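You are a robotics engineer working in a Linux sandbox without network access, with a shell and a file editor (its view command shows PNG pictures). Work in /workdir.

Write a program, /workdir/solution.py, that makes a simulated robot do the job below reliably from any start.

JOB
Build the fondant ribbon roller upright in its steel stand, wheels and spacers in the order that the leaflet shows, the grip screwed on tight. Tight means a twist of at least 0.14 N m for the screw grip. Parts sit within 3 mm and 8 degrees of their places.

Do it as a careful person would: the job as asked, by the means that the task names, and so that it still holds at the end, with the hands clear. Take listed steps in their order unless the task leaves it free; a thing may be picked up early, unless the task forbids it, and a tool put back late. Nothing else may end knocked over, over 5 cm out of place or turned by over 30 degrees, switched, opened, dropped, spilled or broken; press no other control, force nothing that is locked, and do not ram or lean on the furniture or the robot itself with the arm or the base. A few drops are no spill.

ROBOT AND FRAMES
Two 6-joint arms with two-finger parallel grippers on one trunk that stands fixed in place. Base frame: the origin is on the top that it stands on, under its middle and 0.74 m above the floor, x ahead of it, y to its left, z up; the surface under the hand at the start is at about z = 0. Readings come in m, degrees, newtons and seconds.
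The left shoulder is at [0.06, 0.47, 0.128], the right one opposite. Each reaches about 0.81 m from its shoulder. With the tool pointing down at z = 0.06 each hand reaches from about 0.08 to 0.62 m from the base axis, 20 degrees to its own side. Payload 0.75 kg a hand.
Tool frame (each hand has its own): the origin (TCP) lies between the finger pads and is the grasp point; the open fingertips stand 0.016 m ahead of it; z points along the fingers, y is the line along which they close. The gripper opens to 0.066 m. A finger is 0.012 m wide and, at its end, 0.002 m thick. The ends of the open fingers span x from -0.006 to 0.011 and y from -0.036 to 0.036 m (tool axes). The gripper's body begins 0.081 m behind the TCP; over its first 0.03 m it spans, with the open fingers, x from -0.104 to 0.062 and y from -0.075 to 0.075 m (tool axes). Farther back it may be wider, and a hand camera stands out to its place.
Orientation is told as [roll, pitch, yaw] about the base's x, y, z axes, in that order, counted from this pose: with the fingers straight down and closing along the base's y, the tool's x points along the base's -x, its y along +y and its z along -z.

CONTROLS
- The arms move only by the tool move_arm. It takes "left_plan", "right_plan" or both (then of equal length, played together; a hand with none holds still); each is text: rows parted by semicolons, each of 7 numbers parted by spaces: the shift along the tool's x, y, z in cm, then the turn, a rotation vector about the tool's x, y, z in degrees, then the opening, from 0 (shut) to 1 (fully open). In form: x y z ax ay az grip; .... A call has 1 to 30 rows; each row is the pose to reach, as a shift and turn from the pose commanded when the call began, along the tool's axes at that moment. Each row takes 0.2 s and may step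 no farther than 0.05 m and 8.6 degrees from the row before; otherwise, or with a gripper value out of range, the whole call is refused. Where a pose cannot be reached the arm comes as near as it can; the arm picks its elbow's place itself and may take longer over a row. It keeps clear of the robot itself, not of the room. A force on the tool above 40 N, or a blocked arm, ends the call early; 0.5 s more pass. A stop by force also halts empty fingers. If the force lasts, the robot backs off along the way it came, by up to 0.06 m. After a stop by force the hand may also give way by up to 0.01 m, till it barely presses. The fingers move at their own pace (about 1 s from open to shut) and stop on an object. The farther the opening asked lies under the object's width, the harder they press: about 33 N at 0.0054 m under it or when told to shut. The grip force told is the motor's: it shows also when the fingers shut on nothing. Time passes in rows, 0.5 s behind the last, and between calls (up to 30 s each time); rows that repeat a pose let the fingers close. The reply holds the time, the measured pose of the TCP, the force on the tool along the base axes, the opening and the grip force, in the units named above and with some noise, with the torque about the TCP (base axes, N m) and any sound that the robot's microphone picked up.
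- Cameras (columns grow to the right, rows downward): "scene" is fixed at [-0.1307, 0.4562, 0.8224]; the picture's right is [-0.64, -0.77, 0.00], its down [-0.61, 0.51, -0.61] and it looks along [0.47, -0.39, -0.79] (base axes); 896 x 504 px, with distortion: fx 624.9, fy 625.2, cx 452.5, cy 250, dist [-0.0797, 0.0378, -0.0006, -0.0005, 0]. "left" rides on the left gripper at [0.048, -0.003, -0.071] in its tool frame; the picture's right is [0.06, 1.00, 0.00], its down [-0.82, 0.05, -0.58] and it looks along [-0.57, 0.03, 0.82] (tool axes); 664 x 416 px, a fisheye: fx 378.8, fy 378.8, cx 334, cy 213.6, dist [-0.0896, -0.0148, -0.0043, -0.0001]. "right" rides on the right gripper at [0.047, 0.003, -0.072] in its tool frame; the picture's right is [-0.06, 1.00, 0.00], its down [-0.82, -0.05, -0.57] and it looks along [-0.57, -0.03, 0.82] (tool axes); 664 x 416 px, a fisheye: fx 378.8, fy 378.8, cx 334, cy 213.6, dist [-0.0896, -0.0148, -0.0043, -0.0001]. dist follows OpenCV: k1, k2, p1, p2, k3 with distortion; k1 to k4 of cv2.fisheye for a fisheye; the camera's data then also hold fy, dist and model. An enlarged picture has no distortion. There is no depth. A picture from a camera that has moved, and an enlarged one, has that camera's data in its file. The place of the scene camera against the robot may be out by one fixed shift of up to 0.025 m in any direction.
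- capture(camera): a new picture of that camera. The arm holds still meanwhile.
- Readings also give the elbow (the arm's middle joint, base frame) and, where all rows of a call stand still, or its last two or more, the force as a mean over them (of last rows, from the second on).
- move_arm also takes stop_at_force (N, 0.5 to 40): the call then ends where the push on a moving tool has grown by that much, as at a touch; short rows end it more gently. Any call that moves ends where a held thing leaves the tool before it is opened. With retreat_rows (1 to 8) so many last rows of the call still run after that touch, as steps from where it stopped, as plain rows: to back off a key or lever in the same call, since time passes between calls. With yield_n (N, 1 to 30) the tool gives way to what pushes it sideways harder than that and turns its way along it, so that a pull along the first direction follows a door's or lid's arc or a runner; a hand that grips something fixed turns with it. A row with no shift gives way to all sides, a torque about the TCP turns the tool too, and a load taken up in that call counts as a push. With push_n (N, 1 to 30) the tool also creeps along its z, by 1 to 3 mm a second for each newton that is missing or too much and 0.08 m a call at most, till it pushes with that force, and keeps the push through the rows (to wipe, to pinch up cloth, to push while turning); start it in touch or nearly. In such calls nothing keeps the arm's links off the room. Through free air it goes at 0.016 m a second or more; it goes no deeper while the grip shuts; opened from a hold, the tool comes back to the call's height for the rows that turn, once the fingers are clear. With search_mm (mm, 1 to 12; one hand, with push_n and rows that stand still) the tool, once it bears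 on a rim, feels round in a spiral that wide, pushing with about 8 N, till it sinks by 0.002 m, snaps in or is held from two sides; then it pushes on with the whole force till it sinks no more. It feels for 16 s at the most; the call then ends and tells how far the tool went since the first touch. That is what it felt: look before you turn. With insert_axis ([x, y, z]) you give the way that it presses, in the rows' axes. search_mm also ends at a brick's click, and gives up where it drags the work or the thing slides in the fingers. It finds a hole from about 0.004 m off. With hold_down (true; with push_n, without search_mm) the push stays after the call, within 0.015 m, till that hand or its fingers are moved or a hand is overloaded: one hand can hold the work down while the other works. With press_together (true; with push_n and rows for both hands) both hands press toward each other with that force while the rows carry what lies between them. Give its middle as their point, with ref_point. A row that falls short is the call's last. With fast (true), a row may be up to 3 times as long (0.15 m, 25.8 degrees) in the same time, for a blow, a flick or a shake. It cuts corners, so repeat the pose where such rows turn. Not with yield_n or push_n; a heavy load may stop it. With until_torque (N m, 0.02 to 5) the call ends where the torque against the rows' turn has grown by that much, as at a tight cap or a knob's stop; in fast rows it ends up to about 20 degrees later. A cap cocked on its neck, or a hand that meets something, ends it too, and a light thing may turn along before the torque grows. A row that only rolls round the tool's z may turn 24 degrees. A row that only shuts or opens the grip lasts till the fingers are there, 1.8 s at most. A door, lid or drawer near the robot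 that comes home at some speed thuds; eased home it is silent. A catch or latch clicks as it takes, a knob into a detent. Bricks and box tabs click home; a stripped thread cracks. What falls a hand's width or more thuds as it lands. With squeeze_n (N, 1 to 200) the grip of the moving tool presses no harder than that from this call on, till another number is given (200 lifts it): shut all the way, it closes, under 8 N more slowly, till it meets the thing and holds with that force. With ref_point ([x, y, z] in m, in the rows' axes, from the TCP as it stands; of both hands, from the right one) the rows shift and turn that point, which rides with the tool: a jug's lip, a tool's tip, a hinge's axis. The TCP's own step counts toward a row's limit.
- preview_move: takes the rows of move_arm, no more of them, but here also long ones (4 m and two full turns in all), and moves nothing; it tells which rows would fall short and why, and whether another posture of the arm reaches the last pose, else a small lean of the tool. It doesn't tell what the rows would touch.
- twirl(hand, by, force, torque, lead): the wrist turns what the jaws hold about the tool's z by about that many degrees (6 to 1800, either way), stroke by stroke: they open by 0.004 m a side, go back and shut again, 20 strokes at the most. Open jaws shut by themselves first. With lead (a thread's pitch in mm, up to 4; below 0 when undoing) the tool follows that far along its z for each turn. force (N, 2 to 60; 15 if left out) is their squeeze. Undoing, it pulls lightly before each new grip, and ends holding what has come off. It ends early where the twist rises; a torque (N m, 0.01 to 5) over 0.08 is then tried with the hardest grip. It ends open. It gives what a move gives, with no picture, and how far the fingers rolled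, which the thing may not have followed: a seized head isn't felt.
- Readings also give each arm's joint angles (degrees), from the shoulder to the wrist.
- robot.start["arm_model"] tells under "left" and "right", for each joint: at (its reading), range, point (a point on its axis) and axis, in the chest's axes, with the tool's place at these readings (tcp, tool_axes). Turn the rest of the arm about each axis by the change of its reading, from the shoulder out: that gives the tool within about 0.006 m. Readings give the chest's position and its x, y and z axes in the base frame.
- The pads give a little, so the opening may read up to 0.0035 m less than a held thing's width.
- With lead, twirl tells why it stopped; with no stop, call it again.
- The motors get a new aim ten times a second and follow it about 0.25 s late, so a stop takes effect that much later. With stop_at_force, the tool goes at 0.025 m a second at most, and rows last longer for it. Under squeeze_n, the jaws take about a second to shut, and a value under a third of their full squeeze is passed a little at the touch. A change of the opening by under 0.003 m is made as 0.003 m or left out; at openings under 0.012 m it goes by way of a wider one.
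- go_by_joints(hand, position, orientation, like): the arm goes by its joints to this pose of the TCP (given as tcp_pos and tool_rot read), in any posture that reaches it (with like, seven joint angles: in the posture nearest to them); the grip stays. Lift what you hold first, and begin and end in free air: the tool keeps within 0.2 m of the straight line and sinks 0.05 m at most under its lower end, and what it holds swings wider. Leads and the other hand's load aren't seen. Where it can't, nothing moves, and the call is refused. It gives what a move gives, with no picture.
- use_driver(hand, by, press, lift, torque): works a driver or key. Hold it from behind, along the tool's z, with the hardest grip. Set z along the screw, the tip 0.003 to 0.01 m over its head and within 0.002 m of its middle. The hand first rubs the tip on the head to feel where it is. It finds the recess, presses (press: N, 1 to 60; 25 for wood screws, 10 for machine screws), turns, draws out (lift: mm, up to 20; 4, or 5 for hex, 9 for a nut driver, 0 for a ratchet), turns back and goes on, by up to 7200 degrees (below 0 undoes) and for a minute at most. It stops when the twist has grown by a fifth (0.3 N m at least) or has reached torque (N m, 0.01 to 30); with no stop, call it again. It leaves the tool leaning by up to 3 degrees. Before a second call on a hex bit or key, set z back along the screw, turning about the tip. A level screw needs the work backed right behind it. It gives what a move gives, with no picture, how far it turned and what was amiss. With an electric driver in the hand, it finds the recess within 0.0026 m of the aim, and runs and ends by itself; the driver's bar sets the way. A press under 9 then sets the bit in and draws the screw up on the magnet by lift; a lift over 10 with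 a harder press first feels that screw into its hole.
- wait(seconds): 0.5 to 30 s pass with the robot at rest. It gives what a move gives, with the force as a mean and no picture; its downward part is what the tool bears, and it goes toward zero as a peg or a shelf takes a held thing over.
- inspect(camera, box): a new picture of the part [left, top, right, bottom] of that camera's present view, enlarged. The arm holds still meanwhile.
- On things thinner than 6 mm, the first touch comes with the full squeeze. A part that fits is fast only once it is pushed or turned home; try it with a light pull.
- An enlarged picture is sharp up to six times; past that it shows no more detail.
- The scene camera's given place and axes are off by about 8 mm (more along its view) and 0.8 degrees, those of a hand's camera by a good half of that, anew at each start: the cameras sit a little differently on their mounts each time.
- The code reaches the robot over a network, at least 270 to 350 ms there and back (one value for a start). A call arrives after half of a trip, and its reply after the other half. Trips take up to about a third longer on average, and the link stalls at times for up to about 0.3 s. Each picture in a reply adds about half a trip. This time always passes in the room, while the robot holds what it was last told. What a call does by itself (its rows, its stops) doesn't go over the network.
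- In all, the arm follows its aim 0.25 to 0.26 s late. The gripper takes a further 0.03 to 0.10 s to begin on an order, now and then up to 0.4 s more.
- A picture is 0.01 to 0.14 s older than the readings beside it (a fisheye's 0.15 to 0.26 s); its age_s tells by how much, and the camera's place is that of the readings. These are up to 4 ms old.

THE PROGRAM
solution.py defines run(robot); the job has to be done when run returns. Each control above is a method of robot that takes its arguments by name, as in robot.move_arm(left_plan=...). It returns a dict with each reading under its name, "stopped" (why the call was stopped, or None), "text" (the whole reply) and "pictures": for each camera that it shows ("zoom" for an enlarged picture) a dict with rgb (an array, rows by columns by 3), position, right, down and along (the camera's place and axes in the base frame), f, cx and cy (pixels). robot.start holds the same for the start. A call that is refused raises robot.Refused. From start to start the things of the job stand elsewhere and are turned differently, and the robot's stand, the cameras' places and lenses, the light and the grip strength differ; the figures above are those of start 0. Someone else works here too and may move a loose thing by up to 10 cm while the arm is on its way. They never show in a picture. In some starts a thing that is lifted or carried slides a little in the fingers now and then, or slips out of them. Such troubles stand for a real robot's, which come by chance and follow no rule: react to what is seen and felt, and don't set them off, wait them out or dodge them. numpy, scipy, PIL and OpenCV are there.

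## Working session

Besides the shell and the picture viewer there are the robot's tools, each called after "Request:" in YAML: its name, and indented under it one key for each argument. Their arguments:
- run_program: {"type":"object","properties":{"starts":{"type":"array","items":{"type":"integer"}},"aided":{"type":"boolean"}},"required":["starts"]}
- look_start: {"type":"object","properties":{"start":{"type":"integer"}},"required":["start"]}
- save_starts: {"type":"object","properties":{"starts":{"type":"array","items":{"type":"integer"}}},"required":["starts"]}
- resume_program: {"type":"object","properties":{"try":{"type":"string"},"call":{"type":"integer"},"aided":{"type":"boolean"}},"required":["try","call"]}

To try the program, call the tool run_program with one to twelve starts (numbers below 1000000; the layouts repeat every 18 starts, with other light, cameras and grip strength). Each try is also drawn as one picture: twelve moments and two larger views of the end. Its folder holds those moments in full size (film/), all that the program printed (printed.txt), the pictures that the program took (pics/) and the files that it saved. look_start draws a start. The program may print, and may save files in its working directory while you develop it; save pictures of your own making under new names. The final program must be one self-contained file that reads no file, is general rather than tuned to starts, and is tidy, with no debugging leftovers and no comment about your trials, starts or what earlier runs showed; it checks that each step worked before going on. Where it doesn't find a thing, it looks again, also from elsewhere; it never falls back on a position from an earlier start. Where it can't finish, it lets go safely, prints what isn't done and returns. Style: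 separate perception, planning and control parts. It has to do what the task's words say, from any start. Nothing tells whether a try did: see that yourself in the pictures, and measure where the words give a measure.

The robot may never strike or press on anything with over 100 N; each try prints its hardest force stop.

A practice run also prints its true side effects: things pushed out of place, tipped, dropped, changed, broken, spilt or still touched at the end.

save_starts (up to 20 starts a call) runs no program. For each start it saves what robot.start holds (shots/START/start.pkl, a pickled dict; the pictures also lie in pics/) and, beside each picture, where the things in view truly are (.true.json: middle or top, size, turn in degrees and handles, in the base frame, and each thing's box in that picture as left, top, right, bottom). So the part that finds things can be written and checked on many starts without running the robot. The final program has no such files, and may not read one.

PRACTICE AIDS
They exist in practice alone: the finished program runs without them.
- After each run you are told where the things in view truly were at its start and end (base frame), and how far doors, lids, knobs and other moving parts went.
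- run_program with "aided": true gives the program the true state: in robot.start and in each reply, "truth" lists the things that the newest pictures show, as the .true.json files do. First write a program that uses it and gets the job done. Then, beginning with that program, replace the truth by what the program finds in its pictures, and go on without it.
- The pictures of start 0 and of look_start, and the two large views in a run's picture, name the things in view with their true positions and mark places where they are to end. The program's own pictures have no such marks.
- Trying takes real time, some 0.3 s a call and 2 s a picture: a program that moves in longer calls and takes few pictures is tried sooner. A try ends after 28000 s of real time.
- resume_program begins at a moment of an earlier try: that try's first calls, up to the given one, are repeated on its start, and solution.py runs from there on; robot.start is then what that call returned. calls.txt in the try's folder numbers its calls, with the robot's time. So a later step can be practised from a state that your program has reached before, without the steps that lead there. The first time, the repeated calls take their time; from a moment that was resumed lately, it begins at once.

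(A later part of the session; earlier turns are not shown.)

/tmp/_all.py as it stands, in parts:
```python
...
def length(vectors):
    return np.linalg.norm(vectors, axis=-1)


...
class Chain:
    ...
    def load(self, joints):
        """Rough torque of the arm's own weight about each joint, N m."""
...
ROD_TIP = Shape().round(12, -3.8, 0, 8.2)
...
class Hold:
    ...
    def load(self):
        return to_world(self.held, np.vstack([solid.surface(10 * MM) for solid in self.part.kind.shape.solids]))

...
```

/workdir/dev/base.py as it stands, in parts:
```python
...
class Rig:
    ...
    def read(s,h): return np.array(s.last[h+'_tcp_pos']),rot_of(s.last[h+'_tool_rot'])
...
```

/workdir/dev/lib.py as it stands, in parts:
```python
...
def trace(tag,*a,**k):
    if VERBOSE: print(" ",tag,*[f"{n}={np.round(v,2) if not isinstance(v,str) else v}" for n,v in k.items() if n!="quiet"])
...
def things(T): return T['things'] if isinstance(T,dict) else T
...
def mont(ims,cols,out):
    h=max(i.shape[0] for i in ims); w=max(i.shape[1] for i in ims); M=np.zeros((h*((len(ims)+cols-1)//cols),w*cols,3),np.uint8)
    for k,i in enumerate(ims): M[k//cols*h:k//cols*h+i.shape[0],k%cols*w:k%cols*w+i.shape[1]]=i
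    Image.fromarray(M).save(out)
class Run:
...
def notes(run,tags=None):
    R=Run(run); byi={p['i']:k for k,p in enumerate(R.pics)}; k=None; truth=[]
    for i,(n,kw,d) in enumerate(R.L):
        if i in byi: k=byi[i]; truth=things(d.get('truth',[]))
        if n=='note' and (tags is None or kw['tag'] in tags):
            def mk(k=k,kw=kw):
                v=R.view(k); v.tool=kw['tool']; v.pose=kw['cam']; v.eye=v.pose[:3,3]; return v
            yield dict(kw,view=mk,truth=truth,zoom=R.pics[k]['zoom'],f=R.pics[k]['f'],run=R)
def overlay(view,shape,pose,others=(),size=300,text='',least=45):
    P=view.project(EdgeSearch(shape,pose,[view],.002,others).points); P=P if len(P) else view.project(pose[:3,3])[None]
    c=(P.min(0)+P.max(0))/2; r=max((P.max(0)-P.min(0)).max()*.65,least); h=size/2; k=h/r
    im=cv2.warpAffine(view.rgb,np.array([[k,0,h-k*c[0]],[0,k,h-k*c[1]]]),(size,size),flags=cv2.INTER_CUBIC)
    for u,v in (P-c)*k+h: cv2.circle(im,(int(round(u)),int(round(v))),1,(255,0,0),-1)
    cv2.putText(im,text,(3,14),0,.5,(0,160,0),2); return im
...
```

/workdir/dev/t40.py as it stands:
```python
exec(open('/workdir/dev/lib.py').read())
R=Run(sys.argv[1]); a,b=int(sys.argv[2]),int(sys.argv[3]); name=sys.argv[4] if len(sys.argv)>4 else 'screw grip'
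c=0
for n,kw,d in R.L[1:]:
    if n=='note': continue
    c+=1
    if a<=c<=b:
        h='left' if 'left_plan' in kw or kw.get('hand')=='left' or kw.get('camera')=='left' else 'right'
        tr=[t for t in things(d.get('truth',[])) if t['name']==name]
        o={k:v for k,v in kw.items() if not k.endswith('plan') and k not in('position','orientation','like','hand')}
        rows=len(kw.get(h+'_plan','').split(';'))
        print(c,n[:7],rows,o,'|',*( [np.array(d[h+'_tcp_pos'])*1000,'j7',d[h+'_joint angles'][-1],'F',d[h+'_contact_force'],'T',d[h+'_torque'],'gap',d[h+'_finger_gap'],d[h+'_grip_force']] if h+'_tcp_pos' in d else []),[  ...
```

```bash
cd /workdir && sed -i "s/t.get('yaw_deg',t.get('turn'))/t['yaw'],t['tilt']/" dev/t40.py && python dev/t40.py 012_start62 594 604 | cut -c1-230;  python dev/t40.py 012_start62 665 676| cut -c1-230; echo; python dev/t40.py 012_start60 352 358| cut -c1-230; python dev/t40.py 012_start60 401 409| cut -c1-230; echo;  python dev/t40.py 012_start56 356 376| cut -c1-230
```

```text
594 move_ar 2 {'squeeze_n': 15} | [307.1  27.6 187.3] j7 111.7 F [1.9, -2.4, -0.4] T [-0.11, 0.03, 0.01] gap 0.0263 14.2 [([0.299, 0.02, 0.173], -163.0, 0)] 
595 move_ar 30 {'until_torque': 0.08} | [306.9  27.9 188.3] j7 9.3 F [1.6, -2.0, -0.3] T [0.06, 0.13, -0.03] gap 0.0263 13.4 [([0.299, 0.021, 0.174], 95.0, 0)] stopped in row 14 (left hand): the torque grew by 
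596 go_by_j 1 {} | [306.6  27.8 188.3] j7 9.3 F [-2.2, 6.5, -4.4] T [-0.13, -0.15, 0.02] gap 0.0263 13.8 [([0.298, 0.021, 0.174], 95.0, 0)] 
597 move_ar 2 {'squeeze_n': 200} | [306.4  27.5 188.6] j7 9.3 F [-3.7, 5.6, -4.1] T [-0.17, -0.15, 0.02] gap 0.0443 0.0 [([0.298, 0.02, 0.172], 96.0, 0)] 
598 move_ar 21 {} | [307.2  26.9 180.8] j7 111.5 F [-3.0, 6.0, -1.2] T [-0.21, -0.09, -0.04] gap 0.0443 0.0 [([0.298, 0.02, 0.172], 96.0, 0)] 
599 move_ar 2 {'squeeze_n': 200} | [307.4  26.9 180.4] j7 111.5 F [-4.7, 7.6, 0.5] T [-0.27, -0.05, -0.08] gap 0.0265 20.8 [([0.299, 0.019, 0.172], 96.0, 0)] 
600 move_ar 20 {'until_torque': 0.22} | [306.   26.6 179.4] j7 83.0 F [-6.4, 11.8, -0.4] T [-0.15, -0.1, 0.23] gap 0.0265 21.4 [([0.298, 0.02, 0.172], 82.0, 0)] 
601 move_ar 20 {'until_torque': 0.22} | [306.5  26.7 178.5] j7 55.4 F [4.8, -8.8, 12.0] T [0.29, 0.17, 0.3] gap 0.0265 21.0 [([0.298, 0.019, 0.172], 77.0, 0)] 
602 move_ar 23 {'until_torque': 0.08} | [320.4  36.7 178.7] j7 -80.6 F [2.9, -3.6, 3.6] T [-0.16, 0.0, -0.05] gap 0.0 16.3 [([0.294, 0.013, 0.173], 80.0, 3)] stopped in row 18 (left hand): the held thing left
603 go_by_j 1 {} | [320.2  38.  179. ] j7 -80.6 F [-3.5, 5.5, -3.2] T [0.0, 0.02, 0.0] gap 0.0 16.6 [([0.293, 0.014, 0.173], 80.0, 3)] 
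604 move_ar 2 {'squeeze_n': 200} | [320.6  36.7 179.1] j7 -80.6 F [-0.7, 2.1, -1.9] T [-0.1, -0.12, 0.04] gap 0.0434 0.1 [([0.298, 0.021, 0.172], 80.0, 0)] 
665 move_ar 2 {'squeeze_n': 200} | [306.5  28.8 170.5] j7 -2.5 F [0.3, 0.1, 0.1] T [-0.25, -0.07, -0.02] gap 0.0263 21.0 [([0.298, 0.021, 0.173], 80.0, 0)] 
666 move_ar 16 {} | [306.4  26.7 170.7] j7 111.5 F [-2.3, 4.8, 1.3] T [0.26, 0.11, -0.02] gap 0.0263 21.3 [([0.298, 0.02, 0.173], -171.0, 0)] 
667 move_ar 2 {} | [306.6  26.  170.6] j7 111.5 F [0.0, 0.1, 8.5] T [-0.08, 0.12, -0.06] gap 0.0263 21.0 [([0.299, 0.019, 0.173], -171.0, 0)] 
668 move_ar 16 {'until_torque': 0.08} | [304.9  27.  170.2] j7 17.0 F [1.1, -0.9, 0.7] T [-0.06, 0.07, -0.1] gap 0.0263 20.9 [([0.297, 0.019, 0.172], 94.0, 1)] stopped in row 15 (left hand): the torque grew by 
669 go_by_j 1 {} | [304.8  27.2 170.3] j7 17.1 F [-3.2, 6.5, -1.0] T [-0.4, -0.04, -0.08] gap 0.0263 21.0 [([0.297, 0.019, 0.172], 94.0, 1)] 
670 move_ar 2 {'squeeze_n': 200} | [304.5  27.1 170.6] j7 17.1 F [-4.0, 6.7, -4.1] T [-0.14, -0.16, 0.01] gap 0.0443 0.0 [([0.298, 0.02, 0.172], 94.0, 0)] 
671 move_ar 19 {} | [307.4  27.8 171.5] j7 111.3 F [-7.5, 12.4, -4.3] T [-0.04, -0.08, -0.05] gap 0.0443 0.1 [([0.298, 0.02, 0.172], 94.0, 0)] 
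672 move_ar 2 {'squeeze_n': 200} | [307.6  27.5 171.4] j7 111.7 F [-3.7, 4.1, 2.5] T [0.2, 0.11, -0.01] gap 0.0261 21.0 [([0.299, 0.019, 0.172], 94.0, 0)] 
673 move_ar 20 {'until_torque': 0.22} | [307.   27.3 171.2] j7 97.3 F [3.7, -6.8, 3.0] T [0.09, 0.14, -0.02] gap 0.0263 21.2 [([0.299, 0.02, 0.172], 84.0, 0)] stopped in row 12 (left hand): the torque grew by 
674 go_by_j 1 {} | [307.   27.1 171.3] j7 97.3 F [0.2, -2.8, -1.0] T [-0.02, -0.17, 0.04] gap 0.0263 21.6 [([0.299, 0.02, 0.172], 84.0, 0)] 
675 move_ar 2 {'squeeze_n': 200} | [306.7  27.  171.4] j7 97.3 F [0.8, -1.0, -0.5] T [0.02, -0.04, 0.02] gap 0.0443 0.1 [([0.298, 0.02, 0.172], 84.0, 0)] 
676 move_ar 6 {} | [305.8  27.8 221.2] j7 97.2 F [-10.2, 19.2, -10.0] T [-0.16, -0.14, -0.01] gap 0.0443 0.0 [([0.298, 0.02, 0.172], 84.0, 0)] 

352 move_ar 3 {} | [295.9 121.6 193.3] j7 -6.5 F [-1.3, 0.6, 2.5] T [0.12, 0.07, 0.01] gap 0.0265 24.8 [([0.298, 0.119, 0.191], 173.0, 1)] 
353 move_ar 6 {} | [296.1 120.9 186.6] j7 -6.6 F [2.2, -4.6, 11.9] T [0.31, 0.16, 0.02] gap 0.0265 25.2 [([0.299, 0.118, 0.184], 173.0, 1)] 
354 move_ar 16 {} | [294.9 120.  186.2] j7 110.9 F [6.1, -10.3, 2.9] T [0.2, 0.18, -0.3] gap 0.0258 25.3 [([0.299, 0.121, 0.184], 179.0, 0)] 
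355 move_ar 2 {} | [294.6 119.8 186.2] j7 110.8 F [5.1, -9.8, 3.8] T [0.35, 0.2, -0.13] gap 0.0258 25.4 [([0.298, 0.121, 0.184], 179.0, 0)] 
356 move_ar 16 {'until_torque': 0.08} | [294.5 120.1 185.8] j7 -5.8 F [-2.1, 3.9, -0.1] T [0.14, 0.13, 0.08] gap 0.0257 24.9 [([0.299, 0.114, 0.184], 63.0, 2)] 
357 move_ar 15 {'until_torque': 0.08} | [293.9 120.6 184.5] j7 -115.4 F [7.8, -7.9, 4.4] T [0.3, 0.33, 0.06] gap 0.0255 25.2 [([0.291, 0.117, 0.183], -46.0, 3)] 
358 move_ar 2 {'squeeze_n': 200} | [292.5 119.9 184.6] j7 -115.8 F [5.3, -7.2, 2.2] T [0.27, 0.09, 0.0] gap 0.0435 0.1 [([0.297, 0.12, 0.183], -46.0, 0)] 
401 move_ar 2 {'squeeze_n': 15} | [295.3 119.3 186.8] j7 113.2 F [0.8, 0.3, 3.3] T [0.2, 0.17, 0.0] gap 0.0262 14.3 [([0.299, 0.12, 0.173], -72.0, 0)] 
402 move_ar 30 {'until_torque': 0.08} | [296.2 118.7 186.1] j7 17.6 F [-2.7, 6.4, -3.8] T [-0.42, -0.12, -0.13] gap 0.0262 13.8 [([0.301, 0.114, 0.173], -167.0, 3)] stopped in row 13 (left hand): the torque grew by 
403 go_by_j 1 {} | [296.2 118.7 186.2] j7 17.4 F [-1.8, 2.2, -3.1] T [-0.06, -0.11, -0.02] gap 0.0262 14.1 [([0.301, 0.114, 0.173], -167.0, 3)] 
404 move_ar 2 {'squeeze_n': 200} | [296.  118.4 186.4] j7 17.4 F [-1.6, 2.0, -1.7] T [-0.04, -0.11, 0.0] gap 0.044 0.1 [([0.298, 0.12, 0.172], -168.0, 0)] 
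405 move_ar 19 {} | [293.6 123.  186.3] j7 112.6 F [3.7, -6.8, -0.1] T [0.03, -0.05, -0.03] gap 0.044 0.1 [([0.298, 0.12, 0.172], -168.0, 0)] 
406 move_ar 2 {'squeeze_n': 200} | [293.6 123.2 186.6] j7 112.8 F [2.7, -4.9, -0.9] T [-0.2, -0.2, 0.04] gap 0.026 24.7 [([0.296, 0.121, 0.173], -168.0, 1)] 
407 move_ar 20 {'until_torque': 0.22} | [294.3 125.5 186.8] j7 87.4 F [-2.8, 5.1, -0.3] T [-0.27, -0.1, 0.07] gap 0.0262 25.4 [([0.296, 0.123, 0.173], 170.0, 1)] stopped in row 19 (left hand): the torque grew by 
408 go_by_j 1 {} | [294.3 125.5 186.9] j7 87.5 F [2.7, -4.9, 1.8] T [0.26, 0.07, 0.07] gap 0.0262 25.2 [([0.296, 0.123, 0.173], 170.0, 1)] 
409 move_ar 2 {'squeeze_n': 200} | [294.7 125.8 186.8] j7 87.6 F [1.5, -2.0, 0.7] T [-0.05, 0.04, 0.02] gap 0.044 0.1 [([0.298, 0.12, 0.172], 171.0, 0)] 

356 capture 1 {'camera': 'left'} | [([0.35, 0.069, 0.197], -4.0, 0)] 
357 move_ar 3 {} | [349.2  72.3 193.2] j7 -5.5 F [10.5, -14.1, 4.2] T [0.22, 0.2, -0.04] gap 0.0264 26.3 [([0.35, 0.069, 0.192], -4.0, 0)] 
358 move_ar 2 {} | [346.5  75.1 193.6] j7 -5.5 F [2.0, -1.9, -2.8] T [-0.21, -0.21, 0.0] gap 0.0264 26.9 [([0.347, 0.072, 0.193], -4.0, 1)] 
359 move_ar 2 {} | [347.4  73.8 195.6] j7 -5.5 F [2.3, -3.0, -0.4] T [0.24, 0.16, -0.03] gap 0.0264 27.1 [([0.348, 0.071, 0.194], -4.0, 0)] 
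360 move_ar 2 {} | [348.5  72.1 195.9] j7 -5.5 F [5.4, -6.3, 1.2] T [0.24, 0.16, -0.02] gap 0.0264 27.4 [([0.349, 0.069, 0.195], -4.0, 0)] 
361 move_ar 8 {} | [349.2  69.7 188.6] j7 -5.5 F [8.2, -10.3, 5.5] T [0.25, 0.19, -0.04] gap 0.0264 27.0 [([0.35, 0.067, 0.188], -4.0, 1)] 
362 move_ar 17 {} | [352.4  67.2 188.8] j7 115.5 F [4.4, -5.9, 1.0] T [0.02, 0.04, -0.03] gap 0.0264 27.0 [([0.353, 0.066, 0.188], 117.0, 1)] 
363 move_ar 2 {} | [353.   66.5 191.3] j7 115.6 F [2.4, -4.2, -0.8] T [0.15, 0.01, -0.03] gap 0.0264 27.3 [([0.353, 0.065, 0.19], 117.0, 2)] 
364 move_ar 16 {'until_torque': 0.08} | [354.3  67.3 188. ] j7 -2.7 F [1.7, -1.5, 4.2] T [0.19, 0.21, 0.02] gap 0.0264 26.4 [([0.355, 0.064, 0.187], -1.0, 1)] 
365 move_ar 16 {'until_torque': 0.08} | [354.   66.1 189.9] j7 -114.0 F [3.1, -5.0, -1.5] T [0.05, -0.01, 0.04] gap 0.0264 27.1 [([0.353, 0.064, 0.189], -113.0, 2)] 
366 move_ar 2 {'squeeze_n': 200} | [353.8  65.8 190.4] j7 -114.0 F [3.7, -3.6, -0.9] T [0.13, 0.1, -0.04] gap 0.0432 0.0 [([0.357, 0.058, 0.184], -116.0, 15)] 
367 move_ar 23 {} | [350.6  69.3 195. ] j7 6.1 F [8.5, -10.3, 4.0] T [0.14, 0.16, -0.03] gap 0.0432 0.0 [([0.347, 0.082, 0.176], -90.0, 30)] 
368 move_ar 22 {} | [348.   71.7 191.5] j7 115.5 F [9.9, -12.9, 5.7] T [0.28, 0.13, 0.01] gap 0.0432 0.0 [([0.335, 0.062, 0.175], -56.0, 39)] 
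369 move_ar 2 {'squeeze_n': 15} | [347.8  71.7 191.8] j7 115.9 F [4.7, -7.2, -0.5] T [0.14, -0.01, 0.01] gap 0.0264 13.0 [([0.34, 0.057, 0.176], -53.0, 38)] 
370 move_ar 30 {'until_torque': 0.08} | [348.4  71.1 194.9] j7 -114.2 F [3.2, -5.6, 0.4] T [-0.05, 0.03, 0.01] gap 0.0264 15.7 [([0.363, 0.071, 0.179], 78.0, 38)] 
371 move_ar 2 {'squeeze_n': 200} | [348.5  71.2 194.3] j7 -114.6 F [-1.2, 0.8, -3.3] T [-0.21, -0.22, 0.03] gap 0.0432 0.0 [([0.398, 0.069, 0.028], 76.0, 44)] 
372 move_ar 23 {} | [348.8  69.9 189.7] j7 5.5 F [-9.3, 10.4, -4.1] T [-0.14, -0.22, 0.0] gap 0.0432 0.1 [([0.398, 0.069, 0.028], 76.0, 44)] 
373 move_ar 22 {} | [349.2  68.5 188.2] j7 115.7 F [-3.6, 5.0, -1.8] T [-0.27, -0.13, 0.02] gap 0.0432 0.1 [([0.398, 0.069, 0.028], 76.0, 44)] 
374 move_ar 2 {'squeeze_n': 15} | [349.2  68.8 186.5] j7 115.7 F [2.5, -1.8, 2.2] T [0.07, 0.15, 0.0] gap 0.0 20.9 [([0.398, 0.069, 0.028], 76.0, 44)] 
375 move_ar 2 {'squeeze_n': 200} | [348.9  68.6 186.2] j7 115.7 F [4.6, -5.8, 3.9] T [0.25, 0.11, 0.02] gap 0.0441 0.0 [([0.398, 0.069, 0.028], 76.0, 44)] 
376 move_ar 6 {} | [350.7  68.1 236.9] j7 115.8 F [-10.3, 14.3, -8.1] T [-0.25, -0.14, -0.02] gap 0.0441 0.1 [([0.398, 0.069, 0.028], 76.0, 44)] 
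```

```bash
cd /workdir && cat > dev/t41.py <<'E'
exec(open('/workdir/dev/lib.py').read())
R=Run(sys.argv[1]); a,b=int(sys.argv[2]),int(sys.argv[3]); name=sys.argv[4]
c=0
for n,kw,d in R.L[1:]:
    if n=='note': continue
    c+=1
    if a<=c<=b:
        h='left' if 'left_plan' in kw or kw.get('hand')=='left' or kw.get('camera')=='left' else 'right'
        T=things(d.get('truth',[])); sp=[t for t in T if t['name']=='roller spindle']
        tr=sorted([t for t in T if t['name']==name],key=lambda t:-t['centre'][2])
        o={k[:6]:v for k,v in kw.items() if not k.endswith('plan') and k not in('position','orientation','like','hand')}
        rows=len(kw.get(h+'_plan','').split(';'))
        print(c,n[:4],rows,o,'|',*( [np.array(d[h+'_tcp_pos'])*1000,'F',d[h+'_contact_force']] if h+'_tcp_pos' in d else []),[ (t['centre'],t['tilt']) for t in tr[:1]+sp],(d.get('stopped') or '')[:18])
E
python dev/t41.py 012_start67 117 153 "edge wheel"; python dev/t41.py 012_start67 226 250 "stitch wheel"
```

```text
117 capt 1 {'camera': 'left'} | [([0.313, -0.053, 0.186], 2), ([0.298, -0.03, 0.085], 0)] 
118 move 5 {} | [296.8 -30.2 182.3] F [8.6, -17.6, 4.9] [([0.297, -0.029, 0.175], 0), ([0.298, -0.03, 0.085], 0)] 
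119 capt 1 {'camera': 'left'} | [([0.297, -0.029, 0.175], 0), ([0.298, -0.03, 0.085], 0)] 
120 move 3 {} | [297.3 -30.  176.3] F [8.6, -16.8, 4.4] [([0.297, -0.029, 0.169], 0), ([0.298, -0.03, 0.085], 0)] 
121 move 2 {} | [297.2 -30.4 176.9] F [-1.3, 1.5, -4.8] [([0.297, -0.029, 0.17], 0), ([0.298, -0.03, 0.085], 0)] 
122 move 20 {'stop_a': 15} | [296.8 -30.2 171.6] F [4.6, -8.6, 2.5] [([0.297, -0.029, 0.164], 0), ([0.298, -0.03, 0.085], 0)] stopped in row 3 (
123 go_b 1 {} | [297.  -30.2 171.1] F [3.2, -8.7, 3.3] [([0.297, -0.029, 0.164], 0), ([0.298, -0.03, 0.085], 0)] 
124 capt 1 {'camera': 'left'} | [([0.297, -0.029, 0.164], 0), ([0.298, -0.03, 0.085], 0)] 
125 move 6 {} | [296.9 -29.8 207.9] F [-7.1, 15.9, -7.8] [([0.297, -0.029, 0.201], 0), ([0.298, -0.03, 0.085], 0)] 
126 move 4 {} | [312.5 -53.1 188.9] F [-8.8, 17.1, -6.9] [([0.313, -0.052, 0.182], 2), ([0.298, -0.03, 0.085], 0)] 
127 capt 1 {'camera': 'left'} | [([0.313, -0.052, 0.182], 2), ([0.298, -0.03, 0.085], 0)] 
128 move 5 {} | [297.8 -29.8 181.6] F [8.2, -17.7, 3.7] [([0.298, -0.028, 0.174], 0), ([0.298, -0.03, 0.085], 0)] 
129 capt 1 {'camera': 'left'} | [([0.298, -0.028, 0.175], 0), ([0.298, -0.03, 0.085], 0)] 
130 move 3 {} | [298.3 -29.3 180.2] F [6.2, -13.8, 4.5] [([0.298, -0.028, 0.173], 0), ([0.298, -0.03, 0.085], 0)] 
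131 move 2 {} | [296.8 -31.1 176. ] F [3.8, -6.8, -1.0] [([0.297, -0.03, 0.169], 0), ([0.298, -0.03, 0.085], 0)] 
132 move 2 {} | [297.5 -29.1 176.2] F [6.1, -11.5, 1.5] [([0.297, -0.028, 0.169], 0), ([0.298, -0.03, 0.085], 0)] 
133 move 2 {} | [297.9 -29.3 176.7] F [1.1, -2.0, -1.7] [([0.298, -0.028, 0.17], 0), ([0.298, -0.03, 0.085], 0)] 
134 move 20 {'stop_a': 15} | [298.6 -30.8 173.1] F [5.0, -10.8, 4.5] [([0.299, -0.029, 0.166], 1), ([0.298, -0.03, 0.085], 0)] stopped in row 3 (
135 go_b 1 {} | [298.6 -30.9 172.9] F [4.4, -11.4, 4.4] [([0.299, -0.029, 0.165], 1), ([0.298, -0.03, 0.085], 0)] 
136 capt 1 {'camera': 'left'} | [([0.299, -0.029, 0.165], 1), ([0.298, -0.03, 0.085], 0)] 
137 move 6 {} | [298.5 -30.7 206. ] F [-8.1, 17.0, -6.6] [([0.299, -0.029, 0.199], 0), ([0.298, -0.03, 0.085], 0)] 
138 move 4 {} | [312.7 -54.3 188.8] F [-7.9, 18.0, -6.8] [([0.313, -0.053, 0.182], 2), ([0.298, -0.03, 0.085], 0)] 
139 capt 1 {'camera': 'left'} | [([0.313, -0.053, 0.182], 2), ([0.298, -0.03, 0.085], 0)] 
140 move 5 {} | [296.8 -29.5 181.9] F [8.7, -18.4, 4.8] [([0.297, -0.028, 0.175], 1), ([0.298, -0.03, 0.085], 0)] 
141 capt 1 {'camera': 'left'} | [([0.297, -0.028, 0.175], 1), ([0.298, -0.03, 0.085], 0)] 
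142 move 3 {} | [296.9 -29.2 174.1] F [-0.8, 3.8, 1.7] [([0.297, -0.028, 0.167], 0), ([0.298, -0.03, 0.085], 0)] 
143 move 2 {} | [296.8 -30.1 171.8] F [-3.7, 10.0, -1.6] [([0.297, -0.028, 0.164], 1), ([0.298, -0.03, 0.085], 0)] 
144 move 2 {} | [297.  -30.6 170.8] F [-5.7, 14.2, -4.5] [([0.297, -0.029, 0.164], 1), ([0.298, -0.03, 0.085], 0)] 
145 move 2 {} | [298.3 -31.  170.9] F [-2.7, 6.1, -0.9] [([0.298, -0.03, 0.164], 1), ([0.298, -0.03, 0.085], 0)] 
146 move 18 {'stop_a': 15} | [298.1 -31.7 162.9] F [4.9, -11.5, 3.6] [([0.298, -0.03, 0.156], 1), ([0.298, -0.03, 0.085], 0)] stopped in row 3 (
147 go_b 1 {} | [298.2 -31.9 161.3] F [6.4, -10.5, 3.9] [([0.298, -0.03, 0.154], 1), ([0.298, -0.03, 0.085], 0)] 
148 capt 1 {'camera': 'left'} | [([0.298, -0.03, 0.154], 1), ([0.298, -0.03, 0.085], 0)] 
149 move 16 {'stop_a': 15} | [297.3 -31.8 149. ] F [4.6, -12.1, 3.6] [([0.298, -0.03, 0.142], 1), ([0.298, -0.03, 0.085], 0)] stopped in row 5 (
150 go_b 1 {} | [297.5 -31.8 148.7] F [3.5, -7.9, 3.4] [([0.298, -0.03, 0.141], 1), ([0.298, -0.03, 0.085], 0)] 
151 capt 1 {'camera': 'left'} | [([0.297, -0.03, 0.142], 1), ([0.298, -0.03, 0.085], 0)] 
152 move 13 {'stop_a': 15} | [296.9 -32.1 100.7] F [1.5, -2.0, 3.6] [([0.297, -0.03, 0.094], 1), ([0.297, -0.03, 0.085], 1)] 
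153 capt 1 {'camera': 'left'} | [([0.297, -0.03, 0.093], 1), ([0.297, -0.03, 0.085], 1)] 
226 capt 1 {'camera': 'left'} | [([0.307, -0.048, 0.185], 2), ([0.298, -0.03, 0.085], 0)] 
227 move 4 {} | [299.2 -30.8 176.2] F [8.9, -18.7, 5.5] [([0.299, -0.029, 0.172], 1), ([0.298, -0.03, 0.085], 0)] 
228 capt 1 {'camera': 'left'} | [([0.299, -0.029, 0.172], 2), ([0.298, -0.03, 0.085], 0)] 
229 move 4 {} | [299.  -30.9 171.1] F [-6.9, 16.2, -5.6] [([0.298, -0.029, 0.167], 0), ([0.298, -0.03, 0.085], 0)] 
230 move 17 {'stop_a': 15} | [298.6 -31.8 165.1] F [6.1, -13.2, 4.5] [([0.298, -0.03, 0.161], 0), ([0.298, -0.03, 0.085], 0)] stopped in row 2 (
231 go_b 1 {} | [298.6 -31.7 164.9] F [4.5, -9.2, 2.7] [([0.298, -0.03, 0.161], 0), ([0.298, -0.03, 0.085], 0)] 
232 capt 1 {'camera': 'left'} | [([0.298, -0.03, 0.161], 0), ([0.298, -0.03, 0.085], 0)] 
233 move 7 {} | [298.7 -32.3 207.8] F [-8.5, 17.2, -7.7] [([0.298, -0.03, 0.204], 1), ([0.298, -0.03, 0.085], 0)] 
234 move 8 {} | [311.4 -47.7 188.4] F [-7.1, 16.4, -7.5] [([0.311, -0.046, 0.185], 3), ([0.298, -0.03, 0.085], 0)] 
235 capt 1 {'camera': 'left'} | [([0.311, -0.046, 0.184], 3), ([0.298, -0.03, 0.085], 0)] 
236 move 4 {} | [297.9 -31.9 177.8] F [7.0, -14.1, 2.4] [([0.297, -0.03, 0.174], 1), ([0.298, -0.03, 0.085], 0)] 
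237 capt 1 {'camera': 'left'} | [([0.297, -0.03, 0.174], 1), ([0.298, -0.03, 0.085], 0)] 
238 move 3 {} | [298.9 -31.2 173.2] F [-8.5, 17.1, -5.8] [([0.298, -0.029, 0.169], 0), ([0.298, -0.03, 0.085], 0)] 
239 move 17 {'stop_a': 15} | [298.2 -31.5 164.5] F [7.5, -14.8, 4.8] [([0.298, -0.03, 0.161], 1), ([0.298, -0.03, 0.085], 0)] stopped in row 3 (
240 go_b 1 {} | [298.7 -31.9 163.7] F [4.6, -9.4, 2.5] [([0.298, -0.03, 0.16], 0), ([0.298, -0.03, 0.085], 0)] 
241 capt 1 {'camera': 'left'} | [([0.298, -0.03, 0.159], 0), ([0.298, -0.03, 0.085], 0)] 
242 move 7 {} | [298.7 -31.6 208.4] F [-8.7, 16.4, -6.7] [([0.298, -0.03, 0.205], 1), ([0.298, -0.03, 0.085], 0)] 
243 move 4 {} | [309.8 -47.5 190.7] F [-4.9, 9.6, -2.5] [([0.31, -0.046, 0.187], 4), ([0.298, -0.03, 0.085], 0)] 
244 capt 1 {'camera': 'left'} | [([0.31, -0.046, 0.185], 4), ([0.298, -0.03, 0.085], 0)] 
245 move 4 {} | [298.2 -30.1 177.5] F [9.3, -19.9, 6.1] [([0.298, -0.028, 0.173], 1), ([0.298, -0.03, 0.085], 0)] 
246 capt 1 {'camera': 'left'} | [([0.297, -0.028, 0.173], 1), ([0.298, -0.03, 0.085], 0)] 
247 move 3 {} | [298.4 -31.3 172.6] F [-7.6, 17.0, -5.8] [([0.298, -0.029, 0.169], 1), ([0.298, -0.03, 0.085], 0)] 
248 move 17 {'stop_a': 15} | [298.1 -31.7 167.2] F [5.6, -12.9, 5.2] [([0.298, -0.03, 0.163], 1), ([0.298, -0.03, 0.085], 0)] stopped in row 2 (
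249 go_b 1 {} | [298.2 -31.6 167.2] F [3.0, -7.2, 1.7] [([0.298, -0.03, 0.163], 1), ([0.298, -0.03, 0.085], 0)] 
250 capt 1 {'camera': 'left'} | [([0.298, -0.03, 0.163], 1), ([0.298, -0.03, 0.085], 0)] 
```

```bash
cd /workdir && python dev/t41.py 012_start57 88 93 "washer"; python dev/t41.py 012_start57 99 105 "washer"; python dev/t41.py 012_start57 147 159 "narrow spacer"; for s in 62 68; do grep -B6 "did not go onto" runs/012_start$s/trace.txt | cut -c1-120; done
```

```text
88 capt 1 {'camera': 'left'} | [([0.347, 0.068, 0.173], 1), ([0.348, 0.07, 0.085], 0)] 
89 move 3 {} | [348.1  69.8 173.9] F [10.1, -11.8, 1.9] [([0.348, 0.07, 0.168], 1), ([0.348, 0.07, 0.085], 0)] 
90 move 2 {} | [348.   69.9 174.1] F [8.4, -9.8, 1.7] [([0.348, 0.07, 0.168], 1), ([0.348, 0.07, 0.085], 0)] 
91 move 2 {} | [347.3  69.3 174.5] F [0.0, -0.7, -3.3] [([0.347, 0.069, 0.169], 1), ([0.348, 0.07, 0.085], 0)] 
92 move 18 {'stop_a': 15} | [347.4  69.3 168.8] F [7.9, -10.9, 3.1] [([0.347, 0.069, 0.163], 1), ([0.348, 0.07, 0.085], 0)] stopped in row 3 (
93 go_b 1 {} | [347.2  69.5 168.7] F [-3.3, 4.4, -4.4] [([0.347, 0.069, 0.163], 1), ([0.348, 0.07, 0.085], 0)] 
99 capt 1 {'camera': 'left'} | [([0.348, 0.068, 0.176], 1), ([0.348, 0.07, 0.085], 0)] 
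100 move 3 {} | [349.2  68.5 176.4] F [11.2, -14.8, 4.0] [([0.349, 0.069, 0.171], 1), ([0.348, 0.07, 0.085], 0)] 
101 move 2 {} | [346.   72.1 176.1] F [5.0, -5.8, -0.9] [([0.346, 0.072, 0.171], 0), ([0.348, 0.07, 0.085], 0)] 
102 move 2 {} | [347.1  69.7 175.5] F [11.3, -14.3, 3.3] [([0.347, 0.07, 0.17], 1), ([0.348, 0.07, 0.085], 0)] 
103 move 2 {} | [347.1  69.7 175.7] F [6.9, -9.6, 0.6] [([0.347, 0.07, 0.17], 1), ([0.348, 0.07, 0.085], 0)] 
104 move 18 {'stop_a': 15} | [348.8  68.9 109.9] F [1.0, -1.8, 3.0] [([0.349, 0.069, 0.105], 1), ([0.348, 0.069, 0.085], 0)] 
105 capt 1 {'camera': 'left'} | [([0.348, 0.069, 0.104], 1), ([0.348, 0.069, 0.085], 0)] 
147 capt 1 {'camera': 'left'} | [([0.346, 0.072, 0.176], 0), ([0.348, 0.07, 0.085], 0)] 
148 move 3 {} | [345.8  73.8 176.8] F [8.5, -11.6, 2.9] [([0.346, 0.073, 0.17], 0), ([0.348, 0.07, 0.085], 0)] 
149 move 20 {'stop_a': 15} | [347.4  72.  162. ] F [-4.8, 4.8, -3.4] [([0.346, 0.074, 0.159], 53), ([0.348, 0.07, 0.085], 1)] stopped in row 9 (
150 go_b 1 {} | [347.8  72.7 161.8] F [-1.8, 2.7, -3.2] [([0.346, 0.074, 0.159], 53), ([0.348, 0.07, 0.085], 0)] 
151 capt 1 {'camera': 'left'} | [([0.346, 0.074, 0.159], 53), ([0.348, 0.07, 0.085], 0)] 
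152 move 17 {'stop_a': 15} | [347.4  72.5 161.6] F [-2.3, 2.8, 1.1] [([0.345, 0.074, 0.159], 53), ([0.348, 0.07, 0.085], 0)] stopped in row 2 (
153 go_b 1 {} | [346.9  72.8 161.7] F [-4.2, 3.4, -2.9] [([0.345, 0.075, 0.159], 53), ([0.348, 0.07, 0.085], 0)] 
154 capt 1 {'camera': 'left'} | [([0.345, 0.075, 0.159], 53), ([0.348, 0.07, 0.085], 0)] 
155 move 17 {'stop_a': 15} | [347.3  72.5 161.5] F [0.2, 1.5, 1.5] [([0.345, 0.074, 0.159], 54), ([0.348, 0.07, 0.085], 0)] stopped in row 2 (
156 go_b 1 {} | [347.   72.9 161.6] F [-0.3, -0.9, 0.3] [([0.345, 0.075, 0.159], 53), ([0.348, 0.07, 0.085], 0)] 
157 capt 1 {'camera': 'left'} | [([0.345, 0.075, 0.159], 53), ([0.348, 0.07, 0.085], 0)] 
158 move 2 {'squeez': 200} | [348.  72. 162.] F [3.8, -5.9, 2.8] [([0.133, -0.113, 0.023], 0), ([0.348, 0.07, 0.085], 0)] 
159 move 5 {} | [346.1  72.7 209.4] F [0.8, 0.0, -6.0] [([0.133, -0.113, 0.023], 0), ([0.348, 0.07, 0.085], 0)] 
 tip #39 c193  lk 0.35 sup 0.35/46 moved [-0.6 -0.1  0. ] [0. 0. 0.] 
 hand #40 c195 medium lk 0.83 sup 0.62/59 moved [ 0.1  0.1 -0.1] [ 0.3 -0.3 -0. ] 
 over  miss=[-1.   0.1  2.5] turn=[0.5 0.5 0.3]
   stop c200 move_arm: stopped in row 4 (right hand): the force on the tool changed by as much as was asked; the command
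 hand #41 c202 medium lk 0.83 sup 0.62/58 moved [-0.1 -0.2  0.2] [-0.4  0.4  0. ] 
 in  miss=[-0.5  2.1 63.2] drop=11.0
!! the medium spacer did not go onto the rod @['mount', 'onto_rod']
--
 tip #75 c318  lk 0.71 sup 0.71/30 moved [0.4 0.  0. ] [0. 0. 0.] 
 hand #76 c320 wavy w lk 0.91 sup 0.50/115 moved [-0.   0.   0.1] [0. 0. 0.] 
 over  miss=[ 0.3  0.4 -2.1] turn=[0.1 0.5 0.1]
   stop c325 move_arm: stopped in row 3 (left hand): the force on the tool changed by as much as was asked; the commande
 hand #77 c327 wavy w lk 0.90 sup 0.50/116 moved [-0.1 -0.  -0. ] [-0.1  0.6  0. ] 
 in  miss=[ 1.4 -0.9 19.8] drop=3.0
!! the wavy wheel did not go onto the rod @['mount', 'onto_rod']
 tip #23 c136  lk 0.41 sup 0.41/47 moved [-0.6  1.1  0. ] [0. 0. 0.] 
 hand #24 c138 narrow lk 0.76 sup 0.57/63 moved [ 0.1 -0.1 -0.4] [-3.2 -0.8  0. ] 
 over  miss=[ 0.  -0.9  1.5] turn=[ 0.1 -0.2 -0. ]
   stop c143 move_arm: stopped in row 4 (left hand): the force on the tool changed by as much as was asked; the commande
 hand #25 c145 narrow lk 0.82 sup 0.61/60 moved [ 0.1 -0.1 -0.3] [-2.2 -0.5  0. ] 
 in  miss=[-0.3 -0.4 62.1] drop=20.0
!! the narrow spacer did not go onto the rod @['mount', 'onto_rod']
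```

```bash
cd /workdir && cat > dev/t42.py <<'E'
exec(open('/workdir/dev/lib.py').read())
import re
out=[]
for run in sorted(glob.glob('/workdir/runs/%s_*'%sys.argv[1])):
    try: L=[e for e in pickle.load(open(run+'/log.pkl','rb'))[1:] if e[0]!='note']
    except Exception: continue
    lines=open(run+'/trace.txt').read().split('\n'); tip=None
    for i,l in enumerate(lines):
        if l.startswith(' tip'): tip=l
        if l.startswith(' over') and tip:
            miss=np.array(re.search(r'miss=\[(.*?)\]',l).group(1).split(),float)
            h=[x for x in lines[:i] if x.startswith(' hand')][-1]; c=int(re.search(r' c(\d+) ',h).group(1)); nm=h.split(' lk')[0].split(' ',4)[4]
            k=c
            while k<len(L) and L[k][0]=='move_arm' and len((L[k][1].get('left_plan') or L[k][1].get('right_plan')).split(';'))<=5 and len(L[k][1])==1: k+=1
            T=things(L[k-1][2].get('truth',[])); sp=[t for t in T if t['name']=='roller spindle']; tr=sorted([t for t in T if t['name'].startswith(nm)],key=lambda t:-t['centre'][2])
            if sp and tr:
                off=(np.array(tr[0]['centre'])-sp[0]['centre'])[:2]*1000; e=off-miss[:2]
                out.append((length(off),length(e),length(miss[:2]),miss[2]))
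                if length(off)>2.1 or length(e)>2: print(run[-2:],c,nm,'true',off,'believed',miss,'tilt',sp[0]['tilt'],tip[:70])
            tip=None
out=np.array(out); print(len(out)); print(np.percentile(np.abs(out),[50,80,90,97,100],axis=0))
E
python dev/t42.py 012; python dev/t42.py 010 | tail -22
```

```text
54 203 stitch true [-2. -1.] believed [-1.   0.   1.4] tilt 0  tip #41 c201  lk 0.54 sup 0.54/47 moved [-1.8 -1.2  0. ] [0. 0. 0.] 
54 253 edge w true [ 0. -2.] believed [-0.   0.   0.5] tilt 0  tip #53 c251  lk 0.74 sup 0.74/37 moved [-0.9 -2.4  0. ] [0. 0. 0.] 
54 297 wavy w true [ 0. -2.] believed [-0.2  0.3 -3.2] tilt 0  tip #65 c295  lk 0.69 sup 0.69/36 moved [-0.7 -2.6  0. ] [0. 0. 0.] 
57 147 narrow true [-2.  3.] believed [-0.1  0.7  0.8] tilt 0  tip #27 c145  lk 0.13 sup 0.13/46 moved [-0.2  3.2  0. ] [0. 0. 0.] 
57 263 medium true [ 0. -3.] believed [ 1.1 -2.2 -3.8] tilt 0  tip #47 c261  lk 0.24 sup 0.24/47 moved [ 1.2 -0.5  0. ] [0. 0. 0.] 
60 106 washer true [ 1. -2.] believed [ 0.5 -0.2  0.6] tilt 0  tip #13 c104  lk 0.47 sup 0.47/47 moved [ 2.1 -0.4  0. ] [0. 0. 0.] 
62 276 edge w true [2. 0.] believed [-0.   0.2 -1.9] tilt 0  tip #63 c274  lk 0.68 sup 0.68/30 moved [ 0.6 -0.2  0. ] [0. 0. 0.] 
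66 173 stitch true [-1. -1.] believed [-0.2  1.1  2.1] tilt 0  tip #32 c171  lk 0.43 sup 0.43/46 moved [-0.3 -2.1  0. ] [0. 0. 0.] 
68 138 narrow true [3. 1.] believed [ 0.  -0.9  1.5] tilt 0  tip #23 c136  lk 0.41 sup 0.41/47 moved [-0.6  1.1  0. ] [0. 0. 0.] 
71 216 edge w true [2. 1.] believed [ 1.   0.9 -2.7] tilt 0  tip #53 c214  lk 0.59 sup 0.59/47 moved [2.5 1.2 0. ] [0. 0. 0.] 
120
[[1.   1.03 0.45 0.85]
 [1.41 1.37 0.65 2.1 ]
 [2.   1.7  0.95 3.11]
 [2.24 2.11 1.4  3.93]
 [3.61 3.55 2.46 6.1 ]]
51 110 edge w true [ 1. -2.] believed [-0.5 -0.9 -4.7] tilt 0  tip #16 c108  lk 0.58 sup 0.58/48 moved [ 0.2 -0.4  0. ] [0. 0. 0.] 
51 154 stitch true [ 2. -1.] believed [ 0.4 -0.   2. ] tilt 0  tip #28 c152  lk 0.53 sup 0.53/48 moved [0.3 0.1 0. ] [0. 0. 0.] 
53 110 washer true [2. 1.] believed [ 0.1 -0.2 -3.2] tilt 0  tip #20 c108  lk 0.46 sup 0.46/50 moved [2.7 2.5 0. ] [0. 0. 0.] 
45
[[1.   1.08 0.41 0.9 ]
 [1.41 1.49 0.63 2.  ]
 [2.   1.64 0.69 2.98]
 [2.24 1.88 1.09 3.27]
 [2.24 2.25 1.22 4.7 ]]
```

```bash
cd /workdir && cat > dev/t43.py <<'E'
exec(open('/workdir/dev/lib.py').read())
ims=[]
for run,ns in (('012_start57',(11,27,47,35)),('012_start68',(23,)),('012_start54',(53,65)),('012_start67',(19,))):
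    for n in notes(run,['tip']):
        if n['n'] in ns:
            v=n['view'](); ims.append(overlay(v,ROD_TIP,n['pose'],size=400,text=f"{run[-2:]} {n['n']} {n['support']:.2f}",least=60))
mont(ims,4,'/tmp/m.png')
E
python dev/t43.py; sed -n 1,218p src/d_view.py
```

```text
# ----------------------------------------------------------------------------
# Perception: pictures, and fitting shapes to their edges
# ----------------------------------------------------------------------------


def picture_pose(picture):
    """The camera's pose as the robot reads it."""
    u, _, vt = np.linalg.svd(np.array([picture["right"], picture["down"], picture["along"]], float).T)
    return frame(picture["position"], u @ vt)


def white_balance(rgb):
    """Gains for red, green and blue that make the brighter half of a picture grey."""
    pixels = rgb[::3, ::3, :3].reshape(-1, 3) + 1.0
    bright = pixels[pixels.mean(1) >= np.median(pixels.mean(1))]
    return np.clip(np.median(bright / bright.mean(1, keepdims=True), 0), 0.85, 1.15)**-0.85


class View:
    """A picture of a hand's fisheye camera; its pose follows the arm's calibration."""

    PINHOLE = [1 / 3, 2 / 15, 17 / 315, 62 / 2835]  # the tangent's series: an enlarged picture as a fisheye's

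    def __init__(self, picture, calibration, gap):
        self.rgb = np.uint8(np.minimum(picture["rgb"][..., :3] * calibration.gains + 0.5, 255))
        self.focal = np.array([picture["f"], picture.get("fy", picture["f"])], float)
        self.centre = np.array([picture["cx"], picture["cy"]], float)
        self.bending = np.r_[np.array(picture.get("dist", self.PINHOLE)[:4], float)[::-1], 1.0]
        self.calibration = calibration
        self.joints = calibration.read_chain.joints(picture_pose(picture) @ inverse(calibration.mount), stretch=True)
        self.fingers, self.last_tint = finger_solids(gap), {}
        self.place()

    def place(self):
        self.tool = self.calibration.tool(self.joints)
        self.pose = self.tool @ self.calibration.true_mount
        self.eye = self.pose[:3, 3]

    def lens(self, local):
        """Pixels of points given in the camera's own frame."""
        across = np.maximum(np.hypot(local[..., 0], local[..., 1]), 1e-9)
        angle = np.minimum(np.arctan2(across, local[..., 2]), 1.3)
        return local[..., :2] * (angle * np.polyval(self.bending, angle**2) / across)[..., None] * self.focal + self.centre

    def project(self, points):
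        return self.lens(to_local(self.pose, points))

    def rays(self, pixels):
        plane = (np.asarray(pixels, float) - self.centre) / self.focal
        bent = angle = np.maximum(length(plane), 1e-9)
        for _ in range(12):
            angle = np.minimum(bent / np.polyval(self.bending, angle**2), 1.3)
        local = np.concatenate([plane * (np.sin(angle) / bent)[..., None], np.cos(angle)[..., None]], -1)
        return local @ self.pose[:3, :3].T

    def at_height(self, pixels, z):
        rays = self.rays(pixels)
        return self.eye + rays * ((z - self.eye[2]) / rays[..., 2])[..., None]

    def sample(self, image, points, how=cv2.INTER_LINEAR):
        """Values of an image of this view at a two-dimensional array of points."""
        pixels = self.project(points).astype(np.float32)
        return cv2.remap(image, pixels[..., 0], pixels[..., 1], how)

    def sees(self, points, margin=1.5 * MM):
        """Whether points lie in the picture and clear of the hand's own fingers."""
        pixels = self.project(points)
        seen = np.all((pixels > 3) & (pixels < np.array(self.rgb.shape[1::-1]) - 4), axis=-1)
        for solid in self.fingers:
            seen &= ~solid.hides(to_local(self.tool, points), to_local(self.tool, self.eye), margin)
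        return seen

    def shows(self, points, shape, pose, others):
        """Whether points on a shape are in sight, past the fingers, the shape itself and other (shape, pose) pairs."""
        seen = self.sees(points)
        for other, place, margin in [(shape, pose, -0.15 * MM)] + [(*other, 1.5 * MM) for other in others]:
            for solid in other.solids:
                seen &= ~solid.hides(to_local(place, points), to_local(place, self.eye), margin)
        return seen

    def tinted(self, hue):
        if hue not in self.last_tint:
            self.last_tint = {hue: tint(self.rgb, hue, darkest=0.08)}
        return self.last_tint[hue]

    def without_shading(self):
        """This view with only the edges between colours left: a shiny thing's highlights and shadows drop out."""
        view = copy.copy(self)
        view.log_image = 2 * (self.log_image - self.log_image.mean(-1, keepdims=True))
        return view

    def log_image(self):
        return cv2.GaussianBlur(np.log(self.rgb.astype(np.float32) + 25), (0, 0), 0.6)

    def clear_mask(self):
        """1 for the pixels that show the room and not the fingers."""
        rows, columns = self.rgb.shape[:2]
        pixels = np.stack(np.meshgrid(np.arange(0, columns, 4) + 1.5, np.arange(0, rows, 4) + 1.5), -1)
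        clear = self.sees(self.eye + 0.3 * self.rays(pixels), 4 * MM).astype(np.uint8)
        return cv2.resize(clear, (columns, rows), interpolation=cv2.INTER_NEAREST)


def tint(rgb, hue, darkest=0.25):
    """How much each pixel looks like a hue in degrees (None: white, or a grey down to darkest), 0 to 1."""
    hsv = cv2.cvtColor(cv2.GaussianBlur(rgb, (0, 0), 0.7).astype(np.float32) / 255, cv2.COLOR_RGB2HSV)
    if hue is None:
        return np.clip((0.30 - hsv[..., 1]) / 0.1, 0, 1) * np.clip((hsv[..., 2] - darkest) / 0.1, 0, 1)
    allowed = 20 if hue < 70 else 32
    off = np.abs((hsv[..., 0] - hue + 180) % 360 - 180)
    return (np.clip((allowed - off) / 8, 0, 1) * np.clip((hsv[..., 1] - 0.17) / 0.12, 0, 1)
            * np.clip((hsv[..., 1] * hsv[..., 2] - 0.035) / 0.03, 0, 1))


Fit = namedtuple("Fit", "pose support count")  # support: how well the count edge points in view were met, 0 to 1


def freedom(shift, turn=(0, 0, 0), axes=np.eye(3), pivot=np.zeros(3)):
    """The ways in which a fit may move a shape: typical shifts (mm) along axes, and turns (degrees) at an offset pivot."""
    ways = [np.r_[axes[:, k] * shift[k] * MM, 0, 0, 0] for k in range(3) if shift[k]]
    return np.array(ways + [np.r_[np.cross(pivot, axes[:, k]), axes[:, k]] * turn[k] * DEG for k in range(3) if turn[k]])


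class EdgeSearch:
    """The picture edges found beside each visible edge point of a shape, up to reach away."""

    STEPS = 61
    NOISE = 0.05  # steps in log brightness below this are grain
    CLEAR = 0.15  # and from this on they are plain edges

    def __init__(self, shape, pose, views, reach, others):
        found = [self.beside(shape, pose, view, reach, others) for view in views]
        self.points, self.normals, self.pixel, self.offsets, self.strength = (np.concatenate(part) for part in zip(*found))
        self.reach = reach

    def beside(self, shape, pose, view, reach, others):
        points, directions = shape.edges(to_local(pose, view.eye))
        points, directions = to_world(pose, points), directions @ pose[:3, :3].T
        apparent = length(np.cross(directions, unit(points - view.eye)))  # foreshortened edges keep fewer points
        seen = view.shows(points, shape, pose, others) & (np.cumsum(apparent) % 1 < apparent)
        points, directions = points[seen], directions[seen]
        sight = unit(points - view.eye)
        normals = unit(np.cross(directions, sight))
        pixel = length(points - view.eye) / view.focal[0]
        steps = np.linspace(-reach, reach, self.STEPS)
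        if not len(points):
            return points, normals, pixel, np.zeros((0, self.STEPS)), np.zeros((0, self.STEPS))
        across = (normals * np.maximum(pixel, 0.7 * (steps[1] - steps[0]))[:, None])[:, None]
        along = (np.cross(sight, normals) * pixel[:, None])[:, None]
        line = points[:, None] + steps[None, :, None] * normals[:, None]
        change = sum(view.sample(view.log_image, line + k * along + across, cv2.INTER_CUBIC)
                     - view.sample(view.log_image, line + k * along - across, cv2.INTER_CUBIC) for k in (-1.5, 0, 1.5))
        change = length(change) / (3 * np.sqrt(3))
        before, after = np.roll(change, 1, 1), np.roll(change, -1, 1)
        peak = (change > before) & (change >= after) & (np.abs(steps) < reach)
        offsets = steps + (steps[1] - steps[0]) * peak * (before - after) / np.minimum(2 * (before + after - 2 * change), -1e-9)
        excess = np.maximum(change - self.NOISE / 2, 0)
        return points, normals, pixel, offsets, peak * excess**2 / (excess**2 + (self.CLEAR / 2)**2)

    def scores(self, trials, effect, blur):
        """How well each of many trial moves fits; effect turns a move into the edge points' shifts along their normals."""
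        steps = np.linspace(-self.reach, self.reach, self.STEPS)
        near = np.stack([(self.strength * np.exp(-0.5 * ((step - steps) / blur)**2)).max(1) for step in steps], 1)
        indices = (np.rint((some @ effect.T + self.reach) / (steps[1] - steps[0])) for some in np.array_split(trials, 16))
        return np.concatenate([near[np.arange(len(near)), np.clip(index, 0, self.STEPS - 1).astype(int)].sum(1) for index in indices])

    def pull(self, move, blur):
        """Where the edges near the moved points lie, and how strong they are."""
        width = np.maximum(blur, 0.8 * self.pixel)[:, None]
        weight = self.strength * np.exp(-0.5 * ((self.offsets - move[:, None]) / width)**2)
        total = weight.sum(1)
        return (weight * self.offsets).sum(1) / (total + 1e-12), weight.max(1), width[:, 0]


def fit_shape(shape, pose, views, ways, others=()):
    """Moves a shape, by up to about twice the given ways, until its edges lie on those of the pictures."""
    amount, start = np.zeros(len(ways)), pose
    size = max(length(line[0]).max() for line in shape.lines + shape.fillets)
    reach = 2.2 * max(length(ways[:, :3]).max(), length(ways[:, 3:]).max() * size / 2) + MM
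    for wide in (True, False, False):
        search = EdgeSearch(shape, pose, views, reach, others)
        if len(search.points) < 12:
            return Fit(start, 0.0, len(search.points))
        effect = np.hstack([search.normals, np.cross(search.points - pose[:3, 3], search.normals)]) @ ways.T
        step, blur = np.zeros(len(ways)), max(reach / 12, 0.3 * MM)
        if wide:
            trials = np.random.default_rng(0).uniform(-2, 2, (800 * len(ways), len(ways)))
            step = trials[np.argmax(search.scores(trials, effect, blur) * (1 - 0.01 * np.sum(trials**2, 1)))]
        for narrowing in (1.5, 1.2, 1, 1, 0.8, 0.7, 0.7):
            target, strength, width = search.pull(effect @ step, blur * narrowing)
            weight = strength / (strength + 0.2) / (2 * width)**2
            step = np.linalg.solve(effect.T * weight @ effect + np.eye(len(ways)), effect.T * weight @ target - amount)
        amount = amount + step
        twist = amount @ ways
        pose = frame(start[:3, 3] + twist[:3], rotation(twist[3:]) @ start[:3, :3])
        reach = max(2.5 * MM, 4 * search.pixel.max())
    return Fit(pose, float(strength.mean()), len(strength))


@functools.lru_cache
def skin(kind):
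    """Points on the faces of a part that have its colour, and the faces' normals there."""
    solids = kind.shape.solids[:2 if kind is SPINDLE else None]
    points = np.vstack([solid.surface(3 * MM) for solid in solids])
    normals = np.vstack([solid.normals(solid.surface(3 * MM)) for solid in solids])
    return [each[length(points[:, :2]) > 8.5 * MM] for each in (points, normals)]


def colour_share(kind, pose, views, others=()):
    """The share of a part's visible faces that shows its colour."""
    points, normals = to_world(pose, skin(kind)[0]), skin(kind)[1] @ pose[:3, :3].T
    areas = np.array([np.maximum(np.sum(normals * unit(view.eye - points), 1), 0) * view.shows(points, kind.shape, pose, others)
                      for view in views])
    colours = np.array([view.sample(view.tinted(kind.hue), points[None])[0] for view in views])
    return float(np.sum(areas * colours) / max(areas.sum(), 5))
```

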